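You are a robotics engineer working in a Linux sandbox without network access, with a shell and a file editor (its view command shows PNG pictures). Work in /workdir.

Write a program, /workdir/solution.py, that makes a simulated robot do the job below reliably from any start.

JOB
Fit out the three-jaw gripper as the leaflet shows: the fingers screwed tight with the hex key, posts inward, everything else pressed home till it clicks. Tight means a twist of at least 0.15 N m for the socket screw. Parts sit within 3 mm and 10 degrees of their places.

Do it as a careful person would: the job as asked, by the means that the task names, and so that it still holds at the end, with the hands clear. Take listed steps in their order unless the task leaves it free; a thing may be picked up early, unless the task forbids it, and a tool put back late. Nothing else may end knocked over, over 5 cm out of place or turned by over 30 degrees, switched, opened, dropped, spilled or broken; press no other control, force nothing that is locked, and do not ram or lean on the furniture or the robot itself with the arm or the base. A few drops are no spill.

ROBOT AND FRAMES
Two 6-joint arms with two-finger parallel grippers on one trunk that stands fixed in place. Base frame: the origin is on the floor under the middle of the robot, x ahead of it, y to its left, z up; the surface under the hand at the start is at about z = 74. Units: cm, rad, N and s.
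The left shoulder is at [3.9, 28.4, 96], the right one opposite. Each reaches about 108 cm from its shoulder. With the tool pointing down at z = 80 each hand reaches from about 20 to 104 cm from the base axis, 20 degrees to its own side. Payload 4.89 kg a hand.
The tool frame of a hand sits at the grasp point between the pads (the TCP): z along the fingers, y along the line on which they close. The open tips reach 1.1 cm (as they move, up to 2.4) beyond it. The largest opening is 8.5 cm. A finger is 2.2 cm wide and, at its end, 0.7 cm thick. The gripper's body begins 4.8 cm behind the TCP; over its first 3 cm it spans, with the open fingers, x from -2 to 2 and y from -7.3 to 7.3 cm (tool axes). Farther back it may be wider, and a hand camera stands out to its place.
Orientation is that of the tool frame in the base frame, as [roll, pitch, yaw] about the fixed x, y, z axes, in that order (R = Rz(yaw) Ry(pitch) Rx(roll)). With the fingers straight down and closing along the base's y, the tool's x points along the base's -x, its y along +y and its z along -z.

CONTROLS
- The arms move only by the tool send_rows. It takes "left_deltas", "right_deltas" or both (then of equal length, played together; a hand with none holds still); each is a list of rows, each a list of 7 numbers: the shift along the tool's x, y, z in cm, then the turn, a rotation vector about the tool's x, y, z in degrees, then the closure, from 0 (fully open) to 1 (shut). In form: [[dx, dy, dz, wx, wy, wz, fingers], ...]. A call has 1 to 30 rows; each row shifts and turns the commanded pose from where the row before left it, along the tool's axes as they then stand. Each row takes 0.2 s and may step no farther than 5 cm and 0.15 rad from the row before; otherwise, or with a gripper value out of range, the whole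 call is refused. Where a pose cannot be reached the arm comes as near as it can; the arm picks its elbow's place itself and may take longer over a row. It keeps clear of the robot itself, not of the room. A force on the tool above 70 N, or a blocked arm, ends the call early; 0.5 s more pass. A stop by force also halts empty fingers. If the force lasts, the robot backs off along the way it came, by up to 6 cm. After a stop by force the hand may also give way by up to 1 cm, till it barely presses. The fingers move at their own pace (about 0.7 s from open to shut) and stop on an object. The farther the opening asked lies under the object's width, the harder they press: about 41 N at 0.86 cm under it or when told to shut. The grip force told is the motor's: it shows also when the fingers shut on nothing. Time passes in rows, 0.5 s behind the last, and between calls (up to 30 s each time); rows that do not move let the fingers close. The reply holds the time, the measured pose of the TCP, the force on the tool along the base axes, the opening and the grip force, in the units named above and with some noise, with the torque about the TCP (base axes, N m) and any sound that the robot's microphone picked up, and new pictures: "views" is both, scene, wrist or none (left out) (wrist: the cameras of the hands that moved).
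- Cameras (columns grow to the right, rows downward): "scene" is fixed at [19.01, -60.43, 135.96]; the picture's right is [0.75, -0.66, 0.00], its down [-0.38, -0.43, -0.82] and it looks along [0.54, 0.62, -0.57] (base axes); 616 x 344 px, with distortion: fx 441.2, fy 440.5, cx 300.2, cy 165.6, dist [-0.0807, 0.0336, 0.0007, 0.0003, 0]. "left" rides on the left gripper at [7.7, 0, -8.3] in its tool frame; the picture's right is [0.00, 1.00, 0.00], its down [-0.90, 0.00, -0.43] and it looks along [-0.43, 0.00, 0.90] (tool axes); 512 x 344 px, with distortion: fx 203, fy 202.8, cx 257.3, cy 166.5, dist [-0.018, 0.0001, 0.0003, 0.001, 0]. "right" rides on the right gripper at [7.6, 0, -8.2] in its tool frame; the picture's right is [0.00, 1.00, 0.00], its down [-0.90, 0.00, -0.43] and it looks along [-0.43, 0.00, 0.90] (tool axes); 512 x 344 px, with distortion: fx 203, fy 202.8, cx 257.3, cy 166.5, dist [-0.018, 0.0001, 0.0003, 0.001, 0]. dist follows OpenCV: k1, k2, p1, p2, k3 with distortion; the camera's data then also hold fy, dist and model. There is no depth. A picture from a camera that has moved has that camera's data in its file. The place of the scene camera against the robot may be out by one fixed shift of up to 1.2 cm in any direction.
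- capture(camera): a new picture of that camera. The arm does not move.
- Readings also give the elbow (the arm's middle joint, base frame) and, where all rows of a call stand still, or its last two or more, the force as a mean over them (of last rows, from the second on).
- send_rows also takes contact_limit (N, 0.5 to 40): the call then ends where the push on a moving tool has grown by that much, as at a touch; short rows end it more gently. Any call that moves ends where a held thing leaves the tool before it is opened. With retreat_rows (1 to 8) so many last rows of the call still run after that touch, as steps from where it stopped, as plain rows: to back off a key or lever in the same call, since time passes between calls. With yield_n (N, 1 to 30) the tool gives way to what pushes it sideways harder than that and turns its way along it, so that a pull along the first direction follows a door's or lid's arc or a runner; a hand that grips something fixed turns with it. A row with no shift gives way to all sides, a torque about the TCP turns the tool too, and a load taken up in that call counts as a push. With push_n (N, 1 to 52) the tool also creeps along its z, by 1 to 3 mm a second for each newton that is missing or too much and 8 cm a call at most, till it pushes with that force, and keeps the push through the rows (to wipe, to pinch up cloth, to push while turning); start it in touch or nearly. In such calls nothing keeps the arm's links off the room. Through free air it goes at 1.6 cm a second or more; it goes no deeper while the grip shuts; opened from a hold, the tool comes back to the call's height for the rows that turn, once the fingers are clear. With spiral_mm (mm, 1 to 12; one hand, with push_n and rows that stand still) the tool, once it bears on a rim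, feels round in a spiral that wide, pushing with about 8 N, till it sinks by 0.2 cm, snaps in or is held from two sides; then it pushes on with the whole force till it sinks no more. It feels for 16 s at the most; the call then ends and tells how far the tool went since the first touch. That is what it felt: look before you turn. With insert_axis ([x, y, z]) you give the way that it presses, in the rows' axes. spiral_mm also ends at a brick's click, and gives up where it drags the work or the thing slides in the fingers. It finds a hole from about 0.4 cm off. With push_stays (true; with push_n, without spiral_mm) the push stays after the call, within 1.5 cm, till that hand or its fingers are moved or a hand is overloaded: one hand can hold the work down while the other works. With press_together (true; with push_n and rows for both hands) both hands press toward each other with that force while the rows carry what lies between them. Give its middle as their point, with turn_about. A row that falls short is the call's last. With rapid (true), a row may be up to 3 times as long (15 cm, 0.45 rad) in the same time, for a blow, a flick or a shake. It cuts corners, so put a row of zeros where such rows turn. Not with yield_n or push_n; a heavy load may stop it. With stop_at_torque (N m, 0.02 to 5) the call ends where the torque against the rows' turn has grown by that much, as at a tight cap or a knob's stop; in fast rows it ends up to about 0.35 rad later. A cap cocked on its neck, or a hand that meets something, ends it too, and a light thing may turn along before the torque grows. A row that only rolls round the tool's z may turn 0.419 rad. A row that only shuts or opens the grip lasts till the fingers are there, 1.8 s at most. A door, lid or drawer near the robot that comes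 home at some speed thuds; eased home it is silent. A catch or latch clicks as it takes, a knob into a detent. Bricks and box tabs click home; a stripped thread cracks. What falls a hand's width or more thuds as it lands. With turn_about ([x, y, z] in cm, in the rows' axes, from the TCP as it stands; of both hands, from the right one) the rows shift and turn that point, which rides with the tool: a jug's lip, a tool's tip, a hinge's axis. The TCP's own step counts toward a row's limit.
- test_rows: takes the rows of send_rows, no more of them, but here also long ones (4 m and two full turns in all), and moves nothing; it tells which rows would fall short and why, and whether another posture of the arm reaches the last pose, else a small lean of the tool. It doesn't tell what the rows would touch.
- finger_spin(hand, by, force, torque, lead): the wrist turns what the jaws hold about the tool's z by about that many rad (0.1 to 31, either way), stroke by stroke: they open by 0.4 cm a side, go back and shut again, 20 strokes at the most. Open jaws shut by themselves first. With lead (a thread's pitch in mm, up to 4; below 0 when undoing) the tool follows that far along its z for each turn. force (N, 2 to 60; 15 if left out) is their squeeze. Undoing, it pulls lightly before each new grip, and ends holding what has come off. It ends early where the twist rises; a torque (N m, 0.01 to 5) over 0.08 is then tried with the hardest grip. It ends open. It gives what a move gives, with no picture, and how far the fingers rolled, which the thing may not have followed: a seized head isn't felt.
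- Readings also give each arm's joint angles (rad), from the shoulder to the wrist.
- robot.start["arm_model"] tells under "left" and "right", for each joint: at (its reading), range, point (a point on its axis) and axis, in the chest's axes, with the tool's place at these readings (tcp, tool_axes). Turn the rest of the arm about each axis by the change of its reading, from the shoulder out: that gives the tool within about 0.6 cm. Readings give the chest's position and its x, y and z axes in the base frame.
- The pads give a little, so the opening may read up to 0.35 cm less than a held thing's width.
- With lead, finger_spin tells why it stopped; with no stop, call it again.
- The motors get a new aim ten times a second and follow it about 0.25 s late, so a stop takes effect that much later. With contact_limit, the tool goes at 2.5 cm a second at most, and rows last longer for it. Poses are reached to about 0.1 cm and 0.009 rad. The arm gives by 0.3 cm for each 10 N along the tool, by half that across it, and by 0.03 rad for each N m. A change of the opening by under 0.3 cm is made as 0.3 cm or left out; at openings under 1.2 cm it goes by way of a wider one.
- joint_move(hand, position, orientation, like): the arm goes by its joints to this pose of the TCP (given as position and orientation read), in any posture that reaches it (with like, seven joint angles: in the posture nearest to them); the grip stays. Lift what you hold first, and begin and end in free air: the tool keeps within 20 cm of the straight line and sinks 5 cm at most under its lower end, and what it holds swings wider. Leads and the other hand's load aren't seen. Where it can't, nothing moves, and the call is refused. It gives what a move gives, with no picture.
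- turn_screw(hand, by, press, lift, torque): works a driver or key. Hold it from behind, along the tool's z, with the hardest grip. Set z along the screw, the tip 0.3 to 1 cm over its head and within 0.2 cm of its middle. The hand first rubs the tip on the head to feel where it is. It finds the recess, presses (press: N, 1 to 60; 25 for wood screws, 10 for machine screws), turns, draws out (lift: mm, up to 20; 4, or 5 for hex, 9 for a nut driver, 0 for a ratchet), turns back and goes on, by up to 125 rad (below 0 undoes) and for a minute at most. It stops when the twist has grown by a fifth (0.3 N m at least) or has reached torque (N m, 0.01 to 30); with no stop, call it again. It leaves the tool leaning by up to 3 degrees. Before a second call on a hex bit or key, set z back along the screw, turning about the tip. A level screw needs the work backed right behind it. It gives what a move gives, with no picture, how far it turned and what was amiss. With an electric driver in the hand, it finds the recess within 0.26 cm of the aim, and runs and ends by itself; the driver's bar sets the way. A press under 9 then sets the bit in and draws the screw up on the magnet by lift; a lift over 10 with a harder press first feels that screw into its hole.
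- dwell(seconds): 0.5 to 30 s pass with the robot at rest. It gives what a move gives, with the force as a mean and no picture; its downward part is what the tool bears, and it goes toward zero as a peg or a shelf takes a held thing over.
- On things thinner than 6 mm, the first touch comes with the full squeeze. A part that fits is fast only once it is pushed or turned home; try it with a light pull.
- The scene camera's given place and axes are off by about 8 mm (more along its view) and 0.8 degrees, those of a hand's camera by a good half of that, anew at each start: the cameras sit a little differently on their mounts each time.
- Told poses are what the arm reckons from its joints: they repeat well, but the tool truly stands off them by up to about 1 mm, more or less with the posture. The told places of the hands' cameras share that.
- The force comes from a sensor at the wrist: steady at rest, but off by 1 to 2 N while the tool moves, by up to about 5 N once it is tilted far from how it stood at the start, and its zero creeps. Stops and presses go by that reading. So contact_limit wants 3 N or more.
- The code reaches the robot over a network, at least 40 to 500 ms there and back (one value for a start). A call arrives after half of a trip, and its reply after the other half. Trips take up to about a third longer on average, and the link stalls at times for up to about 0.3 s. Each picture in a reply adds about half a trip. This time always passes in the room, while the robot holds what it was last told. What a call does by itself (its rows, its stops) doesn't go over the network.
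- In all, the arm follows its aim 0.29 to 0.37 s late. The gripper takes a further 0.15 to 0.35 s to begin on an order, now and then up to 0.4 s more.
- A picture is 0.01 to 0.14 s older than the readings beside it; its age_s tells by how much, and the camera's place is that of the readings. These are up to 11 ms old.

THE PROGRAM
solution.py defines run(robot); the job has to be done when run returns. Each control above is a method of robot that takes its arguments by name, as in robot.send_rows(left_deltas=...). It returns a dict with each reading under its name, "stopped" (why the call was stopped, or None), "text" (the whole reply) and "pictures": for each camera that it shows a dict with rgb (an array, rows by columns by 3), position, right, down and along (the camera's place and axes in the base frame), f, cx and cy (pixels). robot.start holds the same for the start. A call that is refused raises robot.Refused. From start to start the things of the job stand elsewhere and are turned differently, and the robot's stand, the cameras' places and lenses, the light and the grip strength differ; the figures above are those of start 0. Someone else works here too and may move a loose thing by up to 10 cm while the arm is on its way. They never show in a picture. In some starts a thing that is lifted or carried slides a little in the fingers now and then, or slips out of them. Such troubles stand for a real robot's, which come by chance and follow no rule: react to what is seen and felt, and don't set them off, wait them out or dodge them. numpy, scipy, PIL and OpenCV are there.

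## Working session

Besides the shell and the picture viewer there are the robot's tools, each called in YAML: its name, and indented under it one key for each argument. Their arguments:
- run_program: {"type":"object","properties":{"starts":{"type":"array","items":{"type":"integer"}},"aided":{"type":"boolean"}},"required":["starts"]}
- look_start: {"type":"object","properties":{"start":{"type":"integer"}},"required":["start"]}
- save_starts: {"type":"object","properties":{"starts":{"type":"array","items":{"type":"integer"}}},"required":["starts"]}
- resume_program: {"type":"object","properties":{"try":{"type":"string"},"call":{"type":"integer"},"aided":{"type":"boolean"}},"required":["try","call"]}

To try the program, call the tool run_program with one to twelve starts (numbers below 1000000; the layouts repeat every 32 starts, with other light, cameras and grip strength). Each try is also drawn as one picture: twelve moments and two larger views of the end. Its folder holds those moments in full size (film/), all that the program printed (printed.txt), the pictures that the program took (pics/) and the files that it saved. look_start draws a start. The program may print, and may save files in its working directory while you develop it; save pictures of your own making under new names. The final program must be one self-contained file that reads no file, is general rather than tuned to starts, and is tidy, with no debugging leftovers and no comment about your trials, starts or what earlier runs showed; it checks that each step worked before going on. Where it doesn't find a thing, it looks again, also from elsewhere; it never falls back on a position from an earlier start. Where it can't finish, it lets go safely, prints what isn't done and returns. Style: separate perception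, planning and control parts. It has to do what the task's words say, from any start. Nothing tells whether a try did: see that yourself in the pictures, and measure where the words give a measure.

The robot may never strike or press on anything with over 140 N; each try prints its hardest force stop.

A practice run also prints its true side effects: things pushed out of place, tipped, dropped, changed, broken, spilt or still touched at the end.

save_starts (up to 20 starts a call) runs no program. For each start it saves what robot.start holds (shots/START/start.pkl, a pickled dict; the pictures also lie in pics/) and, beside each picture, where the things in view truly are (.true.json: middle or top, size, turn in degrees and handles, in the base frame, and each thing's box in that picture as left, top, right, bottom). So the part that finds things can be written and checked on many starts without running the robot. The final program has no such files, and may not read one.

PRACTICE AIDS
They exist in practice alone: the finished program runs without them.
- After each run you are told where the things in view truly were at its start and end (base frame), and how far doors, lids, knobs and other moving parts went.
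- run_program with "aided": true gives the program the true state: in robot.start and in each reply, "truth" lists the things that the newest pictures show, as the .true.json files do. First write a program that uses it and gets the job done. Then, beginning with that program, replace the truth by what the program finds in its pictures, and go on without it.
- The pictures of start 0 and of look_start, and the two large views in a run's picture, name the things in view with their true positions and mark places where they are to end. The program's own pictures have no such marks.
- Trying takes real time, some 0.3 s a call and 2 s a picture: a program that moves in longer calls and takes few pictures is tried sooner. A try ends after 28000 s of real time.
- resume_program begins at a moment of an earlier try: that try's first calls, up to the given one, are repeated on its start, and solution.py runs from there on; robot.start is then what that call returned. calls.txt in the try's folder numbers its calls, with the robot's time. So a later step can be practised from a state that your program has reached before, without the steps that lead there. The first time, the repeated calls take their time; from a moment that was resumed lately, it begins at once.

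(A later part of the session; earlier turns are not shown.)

```bash
cd /workdir; cat src/d_control.py; sed -n 1,300p src/e_job.py
```

```text
# ======================================================================
# Control
# ======================================================================

class Hands:
    """Moves the two hands along paths of poses and keeps track of what they were told."""

    def __init__(self, robot):
        self.robot, self.reply, self.clicks = robot, robot.start, 0
        self.aim = {hand: self.pose(hand) for hand in SIDE}
        self.opening = {hand: 0.0 if self.squeeze(hand) > 10 else self.gap(hand) for hand in SIDE}
        self.gripped = {hand: self.gap(hand) for hand in SIDE}      # the gap at which the fingers last came to rest
        self.mount = {hand: Pose(CAMERA_MOUNT.p, CAMERA_MOUNT.R) for hand in SIDE}

    def pose(self, hand):
        R = Rotation.from_euler("xyz", self.reply[hand + "_orientation"]).as_matrix()
        return Pose(self.reply[hand + "_position"], R)

    def gap(self, hand):
        return float(np.clip(self.reply[hand + "_finger_gap"], 0, FULL_GAP))

    def squeeze(self, hand):
        return self.reply[hand + "_gripper_force"]

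    def force(self, hand):
        return norm(vec(*self.reply[hand + "_wrist_force"]))

    def twist(self, hand):
        return self.reply[hand + "_torque"][2]

    def send(self, rows, views="none", **options):
        """Plays six-number rows at the present openings; tells why they were stopped, if so."""
        count = max(map(len, rows.values()))
        deltas = {}
        for hand, own in rows.items():
            closure = float(np.clip(1 - self.opening[hand] / FULL_GAP, 0, 1))
            own = list(own) + [np.zeros(6)] * (count - len(own))
            deltas[hand + "_deltas"] = [[*map(float, row), closure] for row in own]
        for first in range(0, count, 30):
            piece = {name: own[first:first + 30] for name, own in deltas.items()}
            self.reply = self.robot.send_rows(**piece, **options, views=views if first + 30 >= count else "none")
            self.clicks += "snap" in str(self.reply.get("heard"))
            if self.reply["stopped"]:
                break
        return self.reply["stopped"]

    def move(self, paths, step=4.5, **options):
        rows = {hand: rows_along(hand, [self.aim[hand], *path], step) for hand, path in paths.items()}
        stopped = self.send(rows, **options)
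        for hand, path in paths.items():
            self.aim[hand] = self.reckon_aim(hand, path[-1], bool(stopped) or "push_n" in options)
        return stopped

    def reckon_aim(self, hand, goal, cut_short):
        """Where the commanded pose now lies: at the goal, unless the readings say otherwise."""
        now = self.pose(hand)
        error = now.p - goal.p
        p = goal.p + np.where(np.abs(error) > 0.12, error, 0.25 * error)
        if cut_short:
            p[2] = now.p[2]
        return Pose(p, now.R if norm(turn_vector(now.R.T @ goal.R)) > 0.5 else goal.R)

    def go(self, paths, **options):
        """Moves through free air and makes sure that the hands arrive."""
        for _ in range(3):
            stopped = self.move(paths, **options)
            if stopped:
                raise Failed(f"a move was stopped ({stopped})")
            if all(is_near(self.pose(hand), path[-1], 0.25, 1.5) for hand, path in paths.items()):
                return
            if any(self.force(hand) > 12 for hand in paths):
                raise Failed("a hand has met something")
            paths = {hand: [path[-1]] * 3 for hand, path in paths.items()}
        raise Failed("an arm does not get where it should")

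    def way_to(self, hand, goal):
        """An empty hand's path to a pose: straight if it is close by, else up, over and down."""
        now = self.aim[hand]
        if is_near(now.at_height(0), goal.at_height(0), 1.5, 12):
            return [goal]
        return [now.at_height(max(now.p[2], TRAVEL)), goal.at_height(max(goal.p[2], TRAVEL)), goal]

    def touch(self, hand, goal, limit=4, step=0.2):
        """Moves toward a pose until something is felt; tells how far short it ended."""
        self.move({hand: [goal]}, step, contact_limit=limit)
        return norm(self.pose(hand).p - goal.p) if self.reply["stopped"] else 0.0

    def push(self, hand, force, **options):
        """Pushes along the tool for a moment."""
        self.move({hand: [self.aim[hand]] * 4}, push_n=force, **options)

    def roll(self, hand, angle, pivot, pace=12, **options):
        """Rolls the tool clockwise, as seen from above, about a point that rides with it."""
        count = int(np.ceil(abs(angle) / pace))
        stopped = self.send({hand: [vec(0, 0, 0, 0, 0, angle / count)] * count}, turn_about=pivot.tolist(), **options)
        self.aim[hand] = self.pose(hand)
        return stopped

    def back_off(self, hand, distance):
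        """Draws back along the tool from a contact; the commanded pose may lie deeper than the tool does."""
        self.move({hand: [self.aim[hand].ahead(-distance)]}, 1.5)

    def set_gap(self, hand, gap):
        self.opening[hand] = gap
        self.send({hand: [np.zeros(6)]})
        self.gripped[hand] = self.gap(hand)
        return self.gap(hand)

    def holds(self, hand):
        return self.opening[hand] == 0 and self.gap(hand) > 0.35

    def views(self):
        return [View(picture, hand, self.pose(hand), self.mount[hand], self.gap(hand))
                for hand, picture in self.reply["pictures"].items() if hand in SIDE]

    def look(self, paths):
        """Moves, lets the hands come to rest, and gives what their cameras see."""
        stopped = self.move({hand: [*path, path[-1], path[-1]] for hand, path in paths.items()}, views="wrist")
        if stopped:
            raise Failed(f"a move was stopped ({stopped})")
        return [view for view in self.views() if view.hand in paths]


# ======================================================================
# The job
# ======================================================================

TIGHT = 0.25            # N m, with a margin over the twist that is asked for
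SCREW_TRAVEL = 0.8      # from where a screw rests to where it is home
STROKE = 0.1            # how far a screw sinks in one stroke of the wrist
RECESS = 0.5            # how far the key goes into a screw's head
KEY_REACH = 10.3        # the key is gripped anew once its tip has slid this far beyond the TCP


class Job:
    """The leaflet's steps, each made of looking, planning, moving and checking."""

    def __init__(self, robot):
        self.robot, self.hands = robot, Hands(robot)
        self.bench = self.planner = None
        self.troubles, self.upset = (Failed, robot.Refused), False
        self.held = {}      # hand: the kind of part in it, and that part's pose in the tool frame

    # ---- Looking

    def survey(self, hub, round_=0):
        """Both hands look over their halves of the table, from other places in each round."""
        stations = [((-14, 34, 0, -10), (5, 34, 0, 0), (5, 14, 0, 0), (-14, 14, 0, -10)),
                    ((-6, 30, 70, 0), (10, 32, 40, 0), (8, 20, 60, 0), (-12, 20, 60, 0))][round_ % 2]
        views = []
        for hand in SIDE:
            self.hands.opening[hand] = FULL_GAP
        for x, y, yaw, pitch in stations:
            views += self.hands.look({hand: self.hands.way_to(hand, Pose(
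                [max(hub[0] + x, 36), np.clip(hub[1] + side * y, -42, 40), 95], tool(side * yaw, pitch)))
                for hand, side in SIDE.items()})
        return views

    def circle(self, hand, hub, height):
        """One hand looks at the fixture from four sides."""
        self.make_way(hand)
        views = []
        for yaw in (90, 0, -90, -179):
            pose = Pose([*hub[:2], height], tool(yaw * SIDE[hand]))
            views += self.hands.look({hand: [pose] if views else self.hands.way_to(hand, pose)})
        return views

    def get_bearings(self):
        """Finds the fixture, fits both cameras to it, and finds the parts."""
        hands = self.hands
        views = hands.views() or hands.look({hand: hands.way_to(hand, PARK[hand]) for hand in SIDE})
        overview = self.survey(find_fixture(views).p)
        fixture, fixtures, views = find_fixture(overview[4:]), {}, list(overview)
        for hand in SIDE:
            close = self.circle(hand, fixture.p, 86.5)
            fixtures[hand] = calibrate(close + [view for view in overview[4:] if view.hand == hand], fixture)
            views += close
        self.bench = Bench(fixtures, overview)
        if not self.take_stock(views):
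            self.take_stock(views + self.survey(fixture.p, 1))
        if self.bench.key is None:
            raise Failed("the key is not to be seen")
        self.planner = Planner(self.bench, self.robot.start)

    def take_stock(self, views):
        """Finds the loose parts; tells whether all of them showed beyond doubt."""
        bench, looks = self.bench, [Look(view, self.bench) for view in views]
        bench.parts = find_parts(looks, bench, {KEY: 1, LOOSE_KEY: int(bench.disturbed)})
        if bench.loose(KEY):
            bench.key = bench.loose(KEY)[0]
        elif bench.key:
            self.find_holder(looks)
        bench.parts += find_parts(looks, bench, bench.wanting())
        return not any(bench.wanting().values())

    def look_aloft(self, views):
        """Looks on top of the gripper's body for what is wanting; a find there ousts fainter ones on the table."""
        bench, upper = self.bench, self.bench.upper_level()
        for part in find_parts([Look(view, upper) for view in views], upper, bench.wanting()):
            doubtful = [other for other in bench.loose(part.kind) if not other.certain]
            if all(other.quality < part.quality for other in doubtful):
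                bench.parts = [part] + [other for other in bench.parts if other not in doubtful]

    def find_holder(self, looks):
        """Follows the key's empty holder if it has been moved."""
        place = self.bench.key.pose
        holder = first(find_parts(looks, self.bench, {HOLDER: 1}))
        if holder and 0.6 < norm((holder.pose.p - place.p)[:2]) < 12:
            place.p[:2] = holder.pose.p[:2]

    def search(self):
        """Looks for all the loose parts anew, and from more places if some do not show."""
        hub = self.bench.frame.p
        views = self.survey(hub) + self.circle("left", hub, 90.5)
        if not self.take_stock(views):
            views += self.survey(hub, 1)
            if not self.take_stock(views):
                self.look_aloft(views)

    def sight(self, part, hand, pose):
        """Looks at a part from a pose and corrects its place; tells whether it was where it was thought to be."""
        bench, kind = self.bench.level_of(part), part.kind
        self.make_way(hand)
        look = Look(self.hands.look({hand: self.hands.way_to(hand, pose)})[0], bench)
        for other in bench.parts:
            if other is not part:
                look.hide(other)
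        earlier = part.looks if kind.lies and bench.near_fixture(part.pose.p, 1.5) else []
        found = fit_posture(kind, part.posture, part.pose.p, 0, [look, *earlier], bench)
        rate(found, found.looks)
        if not found.plain:
            found = first(find_parts([look], bench, {kind: 1}))
        if found is None and bench.near_fixture(part.pose.p, 1):
            return True     # the fixture may hide it from here
        if found is None:
            bench.parts.remove(part)
            raise Failed(f"the {kind.name} is not where it was seen")
        way = UP if kind.is_round else X
        if kind in (KEY, PIN, PAD) and (found.pose.R @ way) @ (part.pose.R @ way) < 0:
            found.reverse()
        if kind is PAD and bench.disturbed:
            find_bore(found)
        same = norm(found.pose.p - part.pose.p) < 0.6 and (found.pose.R @ way) @ (part.pose.R @ way) > 0.94
        part.pose, part.quality, part.posture, part.looks = found.pose, found.quality, found.posture, found.looks
        return same

    # ---- Handling

    def is_parked(self, hand):
        return is_near(self.hands.aim[hand], PARK[hand], 1, 5)

    def make_way(self, hand):
        other = OTHER[hand]
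        if not self.is_parked(other):
            self.hands.go({other: self.hands.way_to(other, PARK[other])})

    def carry_over(self, hand, goal):
        points = load_points(self.hands.gap(hand), *self.held[hand])
        self.hands.go({hand: self.planner.low_way(hand, self.hands.aim[hand], goal, points)})
        self.check_hold(hand)

    def carry(self, hand, goal):
        """Carries a load to a pose in free air; the last of the way down goes by feel, in case it hangs low."""
        self.carry_over(hand, goal)
        if not is_near(self.hands.aim[hand], goal, 0.25, 2) and self.hands.touch(hand, goal, 6, 0.5) > 0.3:
            raise Failed(f"the {self.held[hand][0].name} met something on its way down")
        self.check_hold(hand)

    def look_from(self, hand, pose):
        """What a loaded hand sees from a pose."""
        self.carry(hand, pose)
        return self.hands.look({hand: [pose]})[0]

    def grasp(self, part, plan):
        """Takes a part with the grip that a plan gives, after a close look; None if the plan gives none."""
        for _ in range(3):
            grip = plan(part)
            if grip is None:
                return None
            self.hands.opening[grip.hand] = grip.opening
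            if self.sight(part, grip.hand, grip.hover):
                break
        grip = plan(part)
        if grip is not None:
            self.close_on(grip)
        return grip

    def close_on(self, grip):
        """Goes down to a part, to the very table for a thin one, takes it and lifts it."""
        hands, hand, kind = self.hands, grip.hand, grip.part.kind
        self.make_way(hand)
        hands.opening[hand] = grip.opening
        hands.go({hand: hands.way_to(hand, grip.hover) + [grip.pose.ahead(-5)]})
        beyond = 0.35 if kind in (PIN, SCREW) else 0
        short = hands.touch(hand, grip.pose.ahead(beyond), 4, 0.35)
        if short > beyond + 0.3:
            self.give_up_grip(grip, f"something is in the way of the {kind.name}")
        if short:
            hands.back_off(hand, 0.08)
        gap = hands.set_gap(hand, 0)
        if not (abs(gap - grip.width) < 0.45 if grip.ready else gap > 0.4):
            self.give_up_grip(grip, f"the fingers did not close on the {kind.name}")
        self.bench.parts.remove(grip.part)
        self.held[hand] = LOOSE_KEY if kind is KEY else kind, grip.held
        hands.go({hand: [self.planner.lift_off(grip, load_points(gap, *self.held[hand]))]}, step=2)
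        self.check_hold(hand)

    def give_up_grip(self, grip, reason):
        self.hands.set_gap(grip.hand, grip.opening)
        self.hands.go({grip.hand: [grip.hover]})
        if grip.part.kind is not KEY:
            self.planner.failed.append(grip.pose)
        raise Failed(reason)

    def check_hold(self, hand):
        """Makes sure that a hand still has its part, and by the same place."""
        hands, (kind, held) = self.hands, self.held[hand]
        if not hands.holds(hand):
            del self.held[hand]
            raise Failed(f"the {kind.name} slipped from the fingers")
        if abs(hands.gap(hand) - hands.gripped[hand]) > 0.3:
            hands.gripped[hand] = hands.gap(hand)
            self.held[hand] = kind, held.shifted(-3.5 * hands.aim[hand].R[2])
            raise Failed(f"the {kind.name} slid down in the fingers")

    def lay_down(self, hand):
        """Puts what a hand holds on open table."""
        hands, (kind, held) = self.hands, self.held[hand]
        gap = min(hands.gap(hand) + 1.2, FULL_GAP)
        pose = self.planner.lay_down_pose(hand, kind, held, gap)
        self.make_way(hand)
        self.carry_over(hand, pose.shifted(2 * UP))
        hands.touch(hand, pose.at_height(TABLE), 4, 0.3)
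        self.check_hold(hand)
        lying = hands.pose(hand) @ held
        hands.move({hand: [hands.aim[hand].shifted(0.05 * UP)]})
        hands.set_gap(hand, gap)
        del self.held[hand]
        hands.back_off(hand, 6)
        posture = kind.postures[int(kind.tipped(lying.R[2]) > 60)]
        yaw = heading(lying.R[:, 2 if posture[0] else 0])
        self.bench.parts.append(Part(kind, resting(kind, posture, self.bench, *lying.p[:2], yaw), 1.0, posture))

    def nudge(self, part):
        """Pushes a part away from what hems it in; tells whether there was a way to."""
        stroke = self.planner.find_nudge(part)
        if stroke is None:
            return False
        hands, (hand, start, end) = self.hands, stroke
        self.planner.failed.append(start)
        self.make_way(hand)
        hands.opening[hand] = 0
        hands.go({hand: hands.way_to(hand, start.ahead(-8)) + [start.ahead(-5)]})
        if hands.touch(hand, start, 4, 0.35) < 0.3:
            hands.touch(hand, end, 6, 0.3)
        hands.back_off(hand, 8)
        return True

    def relocate(self, part):
        """Moves a part to open table. One that cannot be gripped, or was missed twice, is nudged instead."""
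        misses = sum(norm(pose.p - part.pose.p) < 5 for pose in self.planner.failed)
        if misses % 3 != 2 and (grip := self.grasp(part, self.planner.any_grip)):
            self.lay_down(grip.hand)
            if part.usable:
                return
        elif not self.nudge(part):
            self.planner.failed.append(part.pose)
            raise Failed(f"there is no room to grip the {part.kind.name}")
        self.bench.disturbed = True
        self.search()

    def hand_over(self, giver):
        """The other hand takes a lying part by its head, so that it points along the fingers."""
        hands, taker, (kind, held) = self.hands, OTHER[giver], self.held[giver]
        giving, taking = self.planner.meeting(giver, kind, held)
        width = 2 * kind.radius(kind.half_length)
        hands.opening[taker] = width + 1.8
        self.carry(giver, giving)
        hands.go({taker: hands.way_to(taker, taking.ahead(-10)) + [taking.ahead(-10), taking.ahead(-3)]})
        blocked = hands.touch(taker, taking, 5, 0.4) > 0.3
        if blocked or abs(hands.set_gap(taker, 0) - width) > 0.35:
            hands.set_gap(taker, width + 1.8)
            hands.go({taker: [taking.ahead(-10)]})
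            raise Failed(f"the {kind.name} could not be handed over")
        hands.set_gap(giver, hands.gap(giver) + 1.6)
        del self.held[giver]
        self.held[taker] = kind, held_by_head(kind)
        back = giving.ahead(-10)
        hands.go({giver: [giving.ahead(-4).shifted(taking.R[:, 2]), back, back.at_height(TRAVEL), PARK[giver]]})
        self.check_hold(taker)
        return taker

    def fetch(self, kind, place=None):
        """Gets a part of this kind into a hand, ready to be mounted; tells which hand."""
        def plan(part):
            if kind is SCREW and self.bench.near_fixture(part.pose.p, 1):
                return None     # which end is the head does not show against the dark plate
            return first(self.planner.ready_grip(hand, part, place) for hand in self.planner.hands_for(part))

        for _ in range(7):
            parts = self.bench.loose(kind)
            if not parts:
                raise Failed(f"no {kind.name} is to be seen")
            part = first(part for part in parts if part.aloft) or first(filter(plan, parts))
            if part is None or part.aloft:
                self.relocate(part or first(filter(self.planner.any_grip, parts)) or parts[0])
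            elif grip := self.grasp(part, plan):
                return self.hand_over(grip.hand) if kind.lies else grip.hand
        raise Failed(f"no good grip on a {kind.name} was found")

    # ---- Mounting

    def insert(self, hand, place):
        """Sets the held part into its place, feeling for it if need be, and lets go; gives the tool's pose there."""
        hands, (kind, held) = self.hands, self.held[hand]
        gap = hands.gap(hand) + 1.2
        home = self.planner.mount_pose(hand, kind, held, place, gap)
        if home is None:
            raise Failed(f"there is no room to mount the {kind.name}")
        entry = 1.45 if kind is PIN else 1.25
```

```bash
cd /workdir; sed -n 301,700p src/e_job.py
```

```text
        def height():
            return hands.pose(hand).p[2] - home.p[2]

        self.carry(hand, home.shifted((entry + 1) * UP))
        hands.touch(hand, home.shifted(-0.3 * UP))
        if height() > 0.45:
            hands.push(hand, 8 if kind in (FINGER, SCREW) else 14, spiral_mm=4)
        if height() > entry - 0.35:
            hands.back_off(hand, 4)
            raise Failed(f"the {kind.name} did not go in")
        hands.set_gap(hand, gap)
        del self.held[hand]
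        hands.back_off(hand, 4)
        return home

    def press_home(self, hand, kind, place, R):
        """Presses on a part's top with the shut fingers; tells how far it then stands proud."""
        hands = self.hands
        top = self.bench.fixtures[hand] @ place @ vec(POST * (kind is FINGER), 0, kind.half_length + tip_reach(0))
        pose = Pose(top, R)
        hands.go({hand: [pose.at_height(max(hands.aim[hand].p[2], top[2] + 2)), pose.shifted(2 * UP)]})
        hands.set_gap(hand, 0)
        hands.touch(hand, pose.shifted(-0.7 * UP))
        for force in (6,) if kind in (FINGER, SCREW) else (20, 32, 38, 44):
            clicks = hands.clicks
            if hands.pose(hand).p[2] > top[2] - 0.45:
                hands.push(hand, force)
            if hands.clicks > clicks:
                break
        proud = hands.pose(hand).p[2] - top[2]
        hands.back_off(hand, 4)
        return proud

    def pull_out(self, hand, kind, held, home):
        """Tries a part with a light pull; tells whether it came out, in which case the hand holds it."""
        hands, width = self.hands, 2 * kind.radius(kind.half_length - 0.2)
        hands.set_gap(hand, width + 1.2)
        hands.go({hand: [home.shifted(2.5 * UP)]})
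        hands.touch(hand, home)
        if hands.set_gap(hand, 0) < 0.4:
            raise Failed(f"the {kind.name} is not in its place")
        if hands.touch(hand, hands.aim[hand].shifted(2 * UP), 10, 0.15) and hands.holds(hand):
            hands.set_gap(hand, width + 1.2)
            hands.back_off(hand, 4)
            return False
        self.held[hand] = kind, held
        hands.back_off(hand, 3)
        self.check_hold(hand)
        return True

    def mount(self, kind, place):
        """Mounts one part. A pin clicks one way round only, so one that stays loose is turned over."""
        for _ in range(4):
            hand = self.fetch(kind, place)
            held, clicks = self.held[hand][1], self.hands.clicks
            home = self.insert(hand, place)
            proud = self.press_home(hand, kind, place, home.R)
            if proud < -0.45:
                raise Failed(f"the {kind.name} is not in its place")
            seated = abs(proud) < 0.3 if kind in (FINGER, SCREW) else self.hands.clicks > clicks
            if kind is PIN and proud < 0.25:
                held = held @ Pose(R=turn(X, 180))
            if seated or not self.pull_out(hand, kind, held, home.shifted(max(proud, 0) * UP)):
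                self.bench.mounted.append(Part(kind, self.bench.frame @ place))
                return
            self.lay_down(hand)
        raise Failed(f"the {kind.name} does not go home")

    # ---- Screwing

    def key_hand(self):
        """The hand that holds the key, if any; a key that lies about is picked up."""
        if self.bench.loose(LOOSE_KEY):
            self.gauge_key(self.fetch(LOOSE_KEY))
        return first(self.held)

    def take_key(self, place):
        """Gets the key, well held, into a hand that can turn this screw; tells which hand."""
        hand = self.key_hand()
        if hand and self.planner.turns_screw(hand, place) and (self.held[hand][1] @ KEY_TIP)[2] < KEY_REACH:
            return hand
        self.put_key_back()
        grip = self.grasp(self.bench.key, lambda key: self.planner.key_grip(key, place))
        if grip is None:
            raise Failed("the key cannot be taken")
        self.gauge_key(grip.hand)
        return grip.hand

    def gauge_key(self, hand):
        """Finds where the held key's tip is: its reach by touching the table, the rest by sight."""
        hands, held = self.hands, self.held[hand][1]
        tip = held @ KEY_TIP
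        pose = self.planner.gauge_pose(hand, tip[2])
        view = self.look_from(hand, pose.shifted(3 * UP))
        if not hands.touch(hand, pose.shifted(-4 * UP), 4, 0.17):
            raise Failed("the key does not reach the table")
        tip[2] = hands.pose(hand).p[2] - TABLE + 0.05
        seen = find_key_tip(view, tip[2])
        self.held[hand] = LOOSE_KEY, held.shifted((tip if seen is None else seen) - held @ KEY_TIP)
        hands.back_off(hand, 3)

    def draw_tight(self, hand, tip, zero):
        """Turns on in small steps until the screw holds the twist, then eases off; tells whether it did."""
        hands = self.hands
        for _ in range(10):
            hands.roll(hand, 3, tip, pace=1.5)
            if hands.twist(hand) - zero > TIGHT:
                hands.roll(hand, -6, tip, pace=2)
                return True
        return False

    def drive(self, hand, place):
        """Turns a screw in strokes, lifting the key and going back by whole flats, until it is tight.

        It breaks off where the key stops biting or slides far out of the fingers. Tells whether the screw
        got tight, and how far the key seems to have slid."""
        hands, tip = self.hands, self.held[hand][1] @ KEY_TIP
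        head = self.bench.fixtures[hand] @ place @ (UP * SCREW.half_length)
        farthest, end = free_yaw(hand, head) + vec(166, -142)
        home = -RECESS - SCREW_TRAVEL
        yaw, due, slid, idle = farthest, -RECESS, 0.0, 0

        def over(lift):
            return Pose(head + lift * UP, tool(yaw)) @ Pose(-tip)

        def height():
            return (hands.pose(hand) @ tip - head)[2]

        self.carry(hand, over(1.5))
        zero = hands.twist(hand)
        for stroke in range(16):
            hands.touch(hand, over(home - 0.5), 4, 0.17)
            before = height()
            if stroke == idle == 1:
                hands.push(hand, 7, spiral_mm=3)
                head[:2] = (hands.pose(hand) @ tip)[:2]
            if height() < home - 0.2:
                break
            stopped = hands.roll(hand, yaw - end, tip, push_n=4, stop_at_torque=0.1)
            self.check_hold(hand)
            if stopped and self.draw_tight(hand, tip, zero):
                return height() > home - 0.2, height() - home
            idle = 0 if before - height() > 0.6 * STROKE else idle + 1
            due = max(home, min(height(), due - (0 if idle else STROKE)))
            slid = height() - due
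            if idle == 2 or not idle and tip[2] + slid > KEY_REACH:
                break
            lift = height() + 1.4
            hands.back_off(hand, 1.5)
            lean, yaw = lean_and_yaw(hand, hands.aim[hand])
            yaw = farthest - (farthest - yaw - 5) % 60
            hands.go({hand: [Pose(hands.aim[hand].p, turn(lean) @ tool(yaw)), over(lift)]})
            self.check_hold(hand)
        return False, slid

    def tighten(self, place):
        """Drives a screw home, gauging the key anew whenever it may have shifted in the fingers."""
        for _ in range(8):
            hand = self.take_key(place)
            tight, slid = self.drive(hand, place)
            self.hands.back_off(hand, 3)
            self.held[hand] = LOOSE_KEY, self.held[hand][1].shifted(max(slid, 0) * UP)
            if slid > 0.15 or not tight:
                self.gauge_key(hand)
            if tight:
                return
        raise Failed("the screw does not get tight")

    def is_home(self, place):
        """Feels with the fingertips whether a screw's head is down on its finger."""
        for hand in sorted(SIDE, key=self.is_parked):
            if pose := self.planner.mount_pose(hand, SCREW, held_by_head(SCREW), place, 2.5):
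                self.make_way(hand)
                self.hands.go({hand: self.hands.way_to(hand, pose.at_height(TRAVEL))})
                return self.press_home(hand, SCREW, place.shifted(-SCREW_TRAVEL * UP), pose.R) < 0.2
        raise Failed("the screw is out of reach")

    def check_screw(self, place):
        for _ in range(3):
            self.put_key_back()
            if self.is_home(place):
                return
            self.tighten(place)
        raise Failed("the screw does not go home")

    def stand_key(self, hand):
        """Stands the held key in its holder, which is looked for first."""
        hands, bench, held = self.hands, self.bench, self.held[hand][1]
        home = self.planner.holder_pose(hand, held)
        if home is None:
            raise Failed("the key's holder is out of reach")
        before = bench.key.pose.p.copy()
        self.find_holder([Look(self.look_from(hand, home @ Pose([-7, 0, -6.5])), bench)])
        home = home.shifted(bench.key.pose.p - before)

        def is_in():
            return hands.pose(hand).p[2] - home.p[2] < 2.2

        self.carry(hand, home.shifted(5.5 * UP))
        hands.touch(hand, home.shifted(-0.2 * UP), 7, 0.25)
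        if not is_in():
            hands.push(hand, 8, spiral_mm=6)
        self.check_hold(hand)
        if not is_in():
            raise Failed("the key did not go into its holder")
        hands.set_gap(hand, 3.5)
        del self.held[hand]
        bench.parts.append(bench.key)
        hands.back_off(hand, 8)
        self.sight(bench.key, hand, hands.aim[hand])

    def put_key_back(self):
        if hand := self.key_hand():
            self.stand_key(hand)
        if not self.bench.loose(KEY):
            raise Failed("the key is not to be seen")

    # ---- The whole

    def clear_round_fixture(self):
        """Moves the parts away that would be out of reach once the earlier ones are mounted."""
        bench = self.bench
        for _ in range(10):
            near = [part for part in bench.parts if clearance(TOWER, bench.frame.local(part.pose.p)) < 5]
            part = first(part for part in near
                         if part.kind in PLACES and (part.aloft or not self.planner.stays_in_reach(part)))
            if part is None:
                return
            self.relocate(part)

    def park(self):
        for hand in SIDE:
            self.make_way(hand)

    def recover(self):
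        """Draws the hands back and puts down what they hold."""
        hands = self.hands
        for hand in SIDE:
            if not self.is_parked(hand):
                hands.back_off(hand, 3)
        for hand, (kind, held) in list(self.held.items()):
            if not hands.holds(hand):
                del self.held[hand]
            elif kind is LOOSE_KEY and held.R[2, 2] < -0.9:
                self.gauge_key(hand)
                self.stand_key(hand)
            else:
                self.lay_down(hand)

    def attempt(self, step, *arguments, tries=12):
        """Does a step; after a failure it tidies up, looks everything over and tries again."""
        for _ in range(tries):
            try:
                if self.upset:
                    self.recover()
                    if self.planner:
                        self.bench.disturbed = True
                        self.search()
                    self.upset = False
                step(*arguments)
                return True
            except self.troubles as trouble:
                print(f"Trouble: {trouble}")
                self.upset = True
        return False

    def let_go(self):
        """Leaves the work with empty hands; what cannot be put away is set down where it is."""
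        hands = self.hands
        with suppress(*self.troubles):
            self.recover()
        with suppress(*self.troubles):
            for hand in list(self.held):
                hands.touch(hand, hands.aim[hand].at_height(TABLE), 4, 0.4)
                hands.set_gap(hand, min(hands.gap(hand) + 1.5, FULL_GAP))
                hands.back_off(hand, 8)
            self.park()

    def steps(self):
        """What there is to do, in the leaflet's order; each as its name, a method and its arguments."""
        def mounting(*kinds):
            return [(f"mount {kind.name} {i + 1}", self.mount, kind, place)
                    for kind in kinds for i, place in enumerate(PLACES[kind])]

        def each_screw(verb, method):
            return [(f"{verb} screw {i + 1}", method, place) for i, place in enumerate(PLACES[SCREW])]

        return [*mounting(BLUE, RED, PUSHER, PIN, FINGER, SCREW), *each_screw("tighten", self.tighten),
                ("put the key back", self.put_key_back), *each_screw("check", self.check_screw),
                *mounting(PAD), ("draw the hands back", self.park)]

    def work(self):
        """Does the job as far as it can; gives the names of the steps that are left."""
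        left = self.steps()
        if self.attempt(self.get_bearings, tries=3):
            self.attempt(self.clear_round_fixture, tries=3)
            while left and self.attempt(*left[0][1:]):
                left.pop(0)
        if left:
            self.let_go()
        return [name for name, *_ in left]


def run(robot):
    left = Job(robot).work()
    print("Not done: " + ", ".join(left) if left else "The gripper is fitted out.")
```

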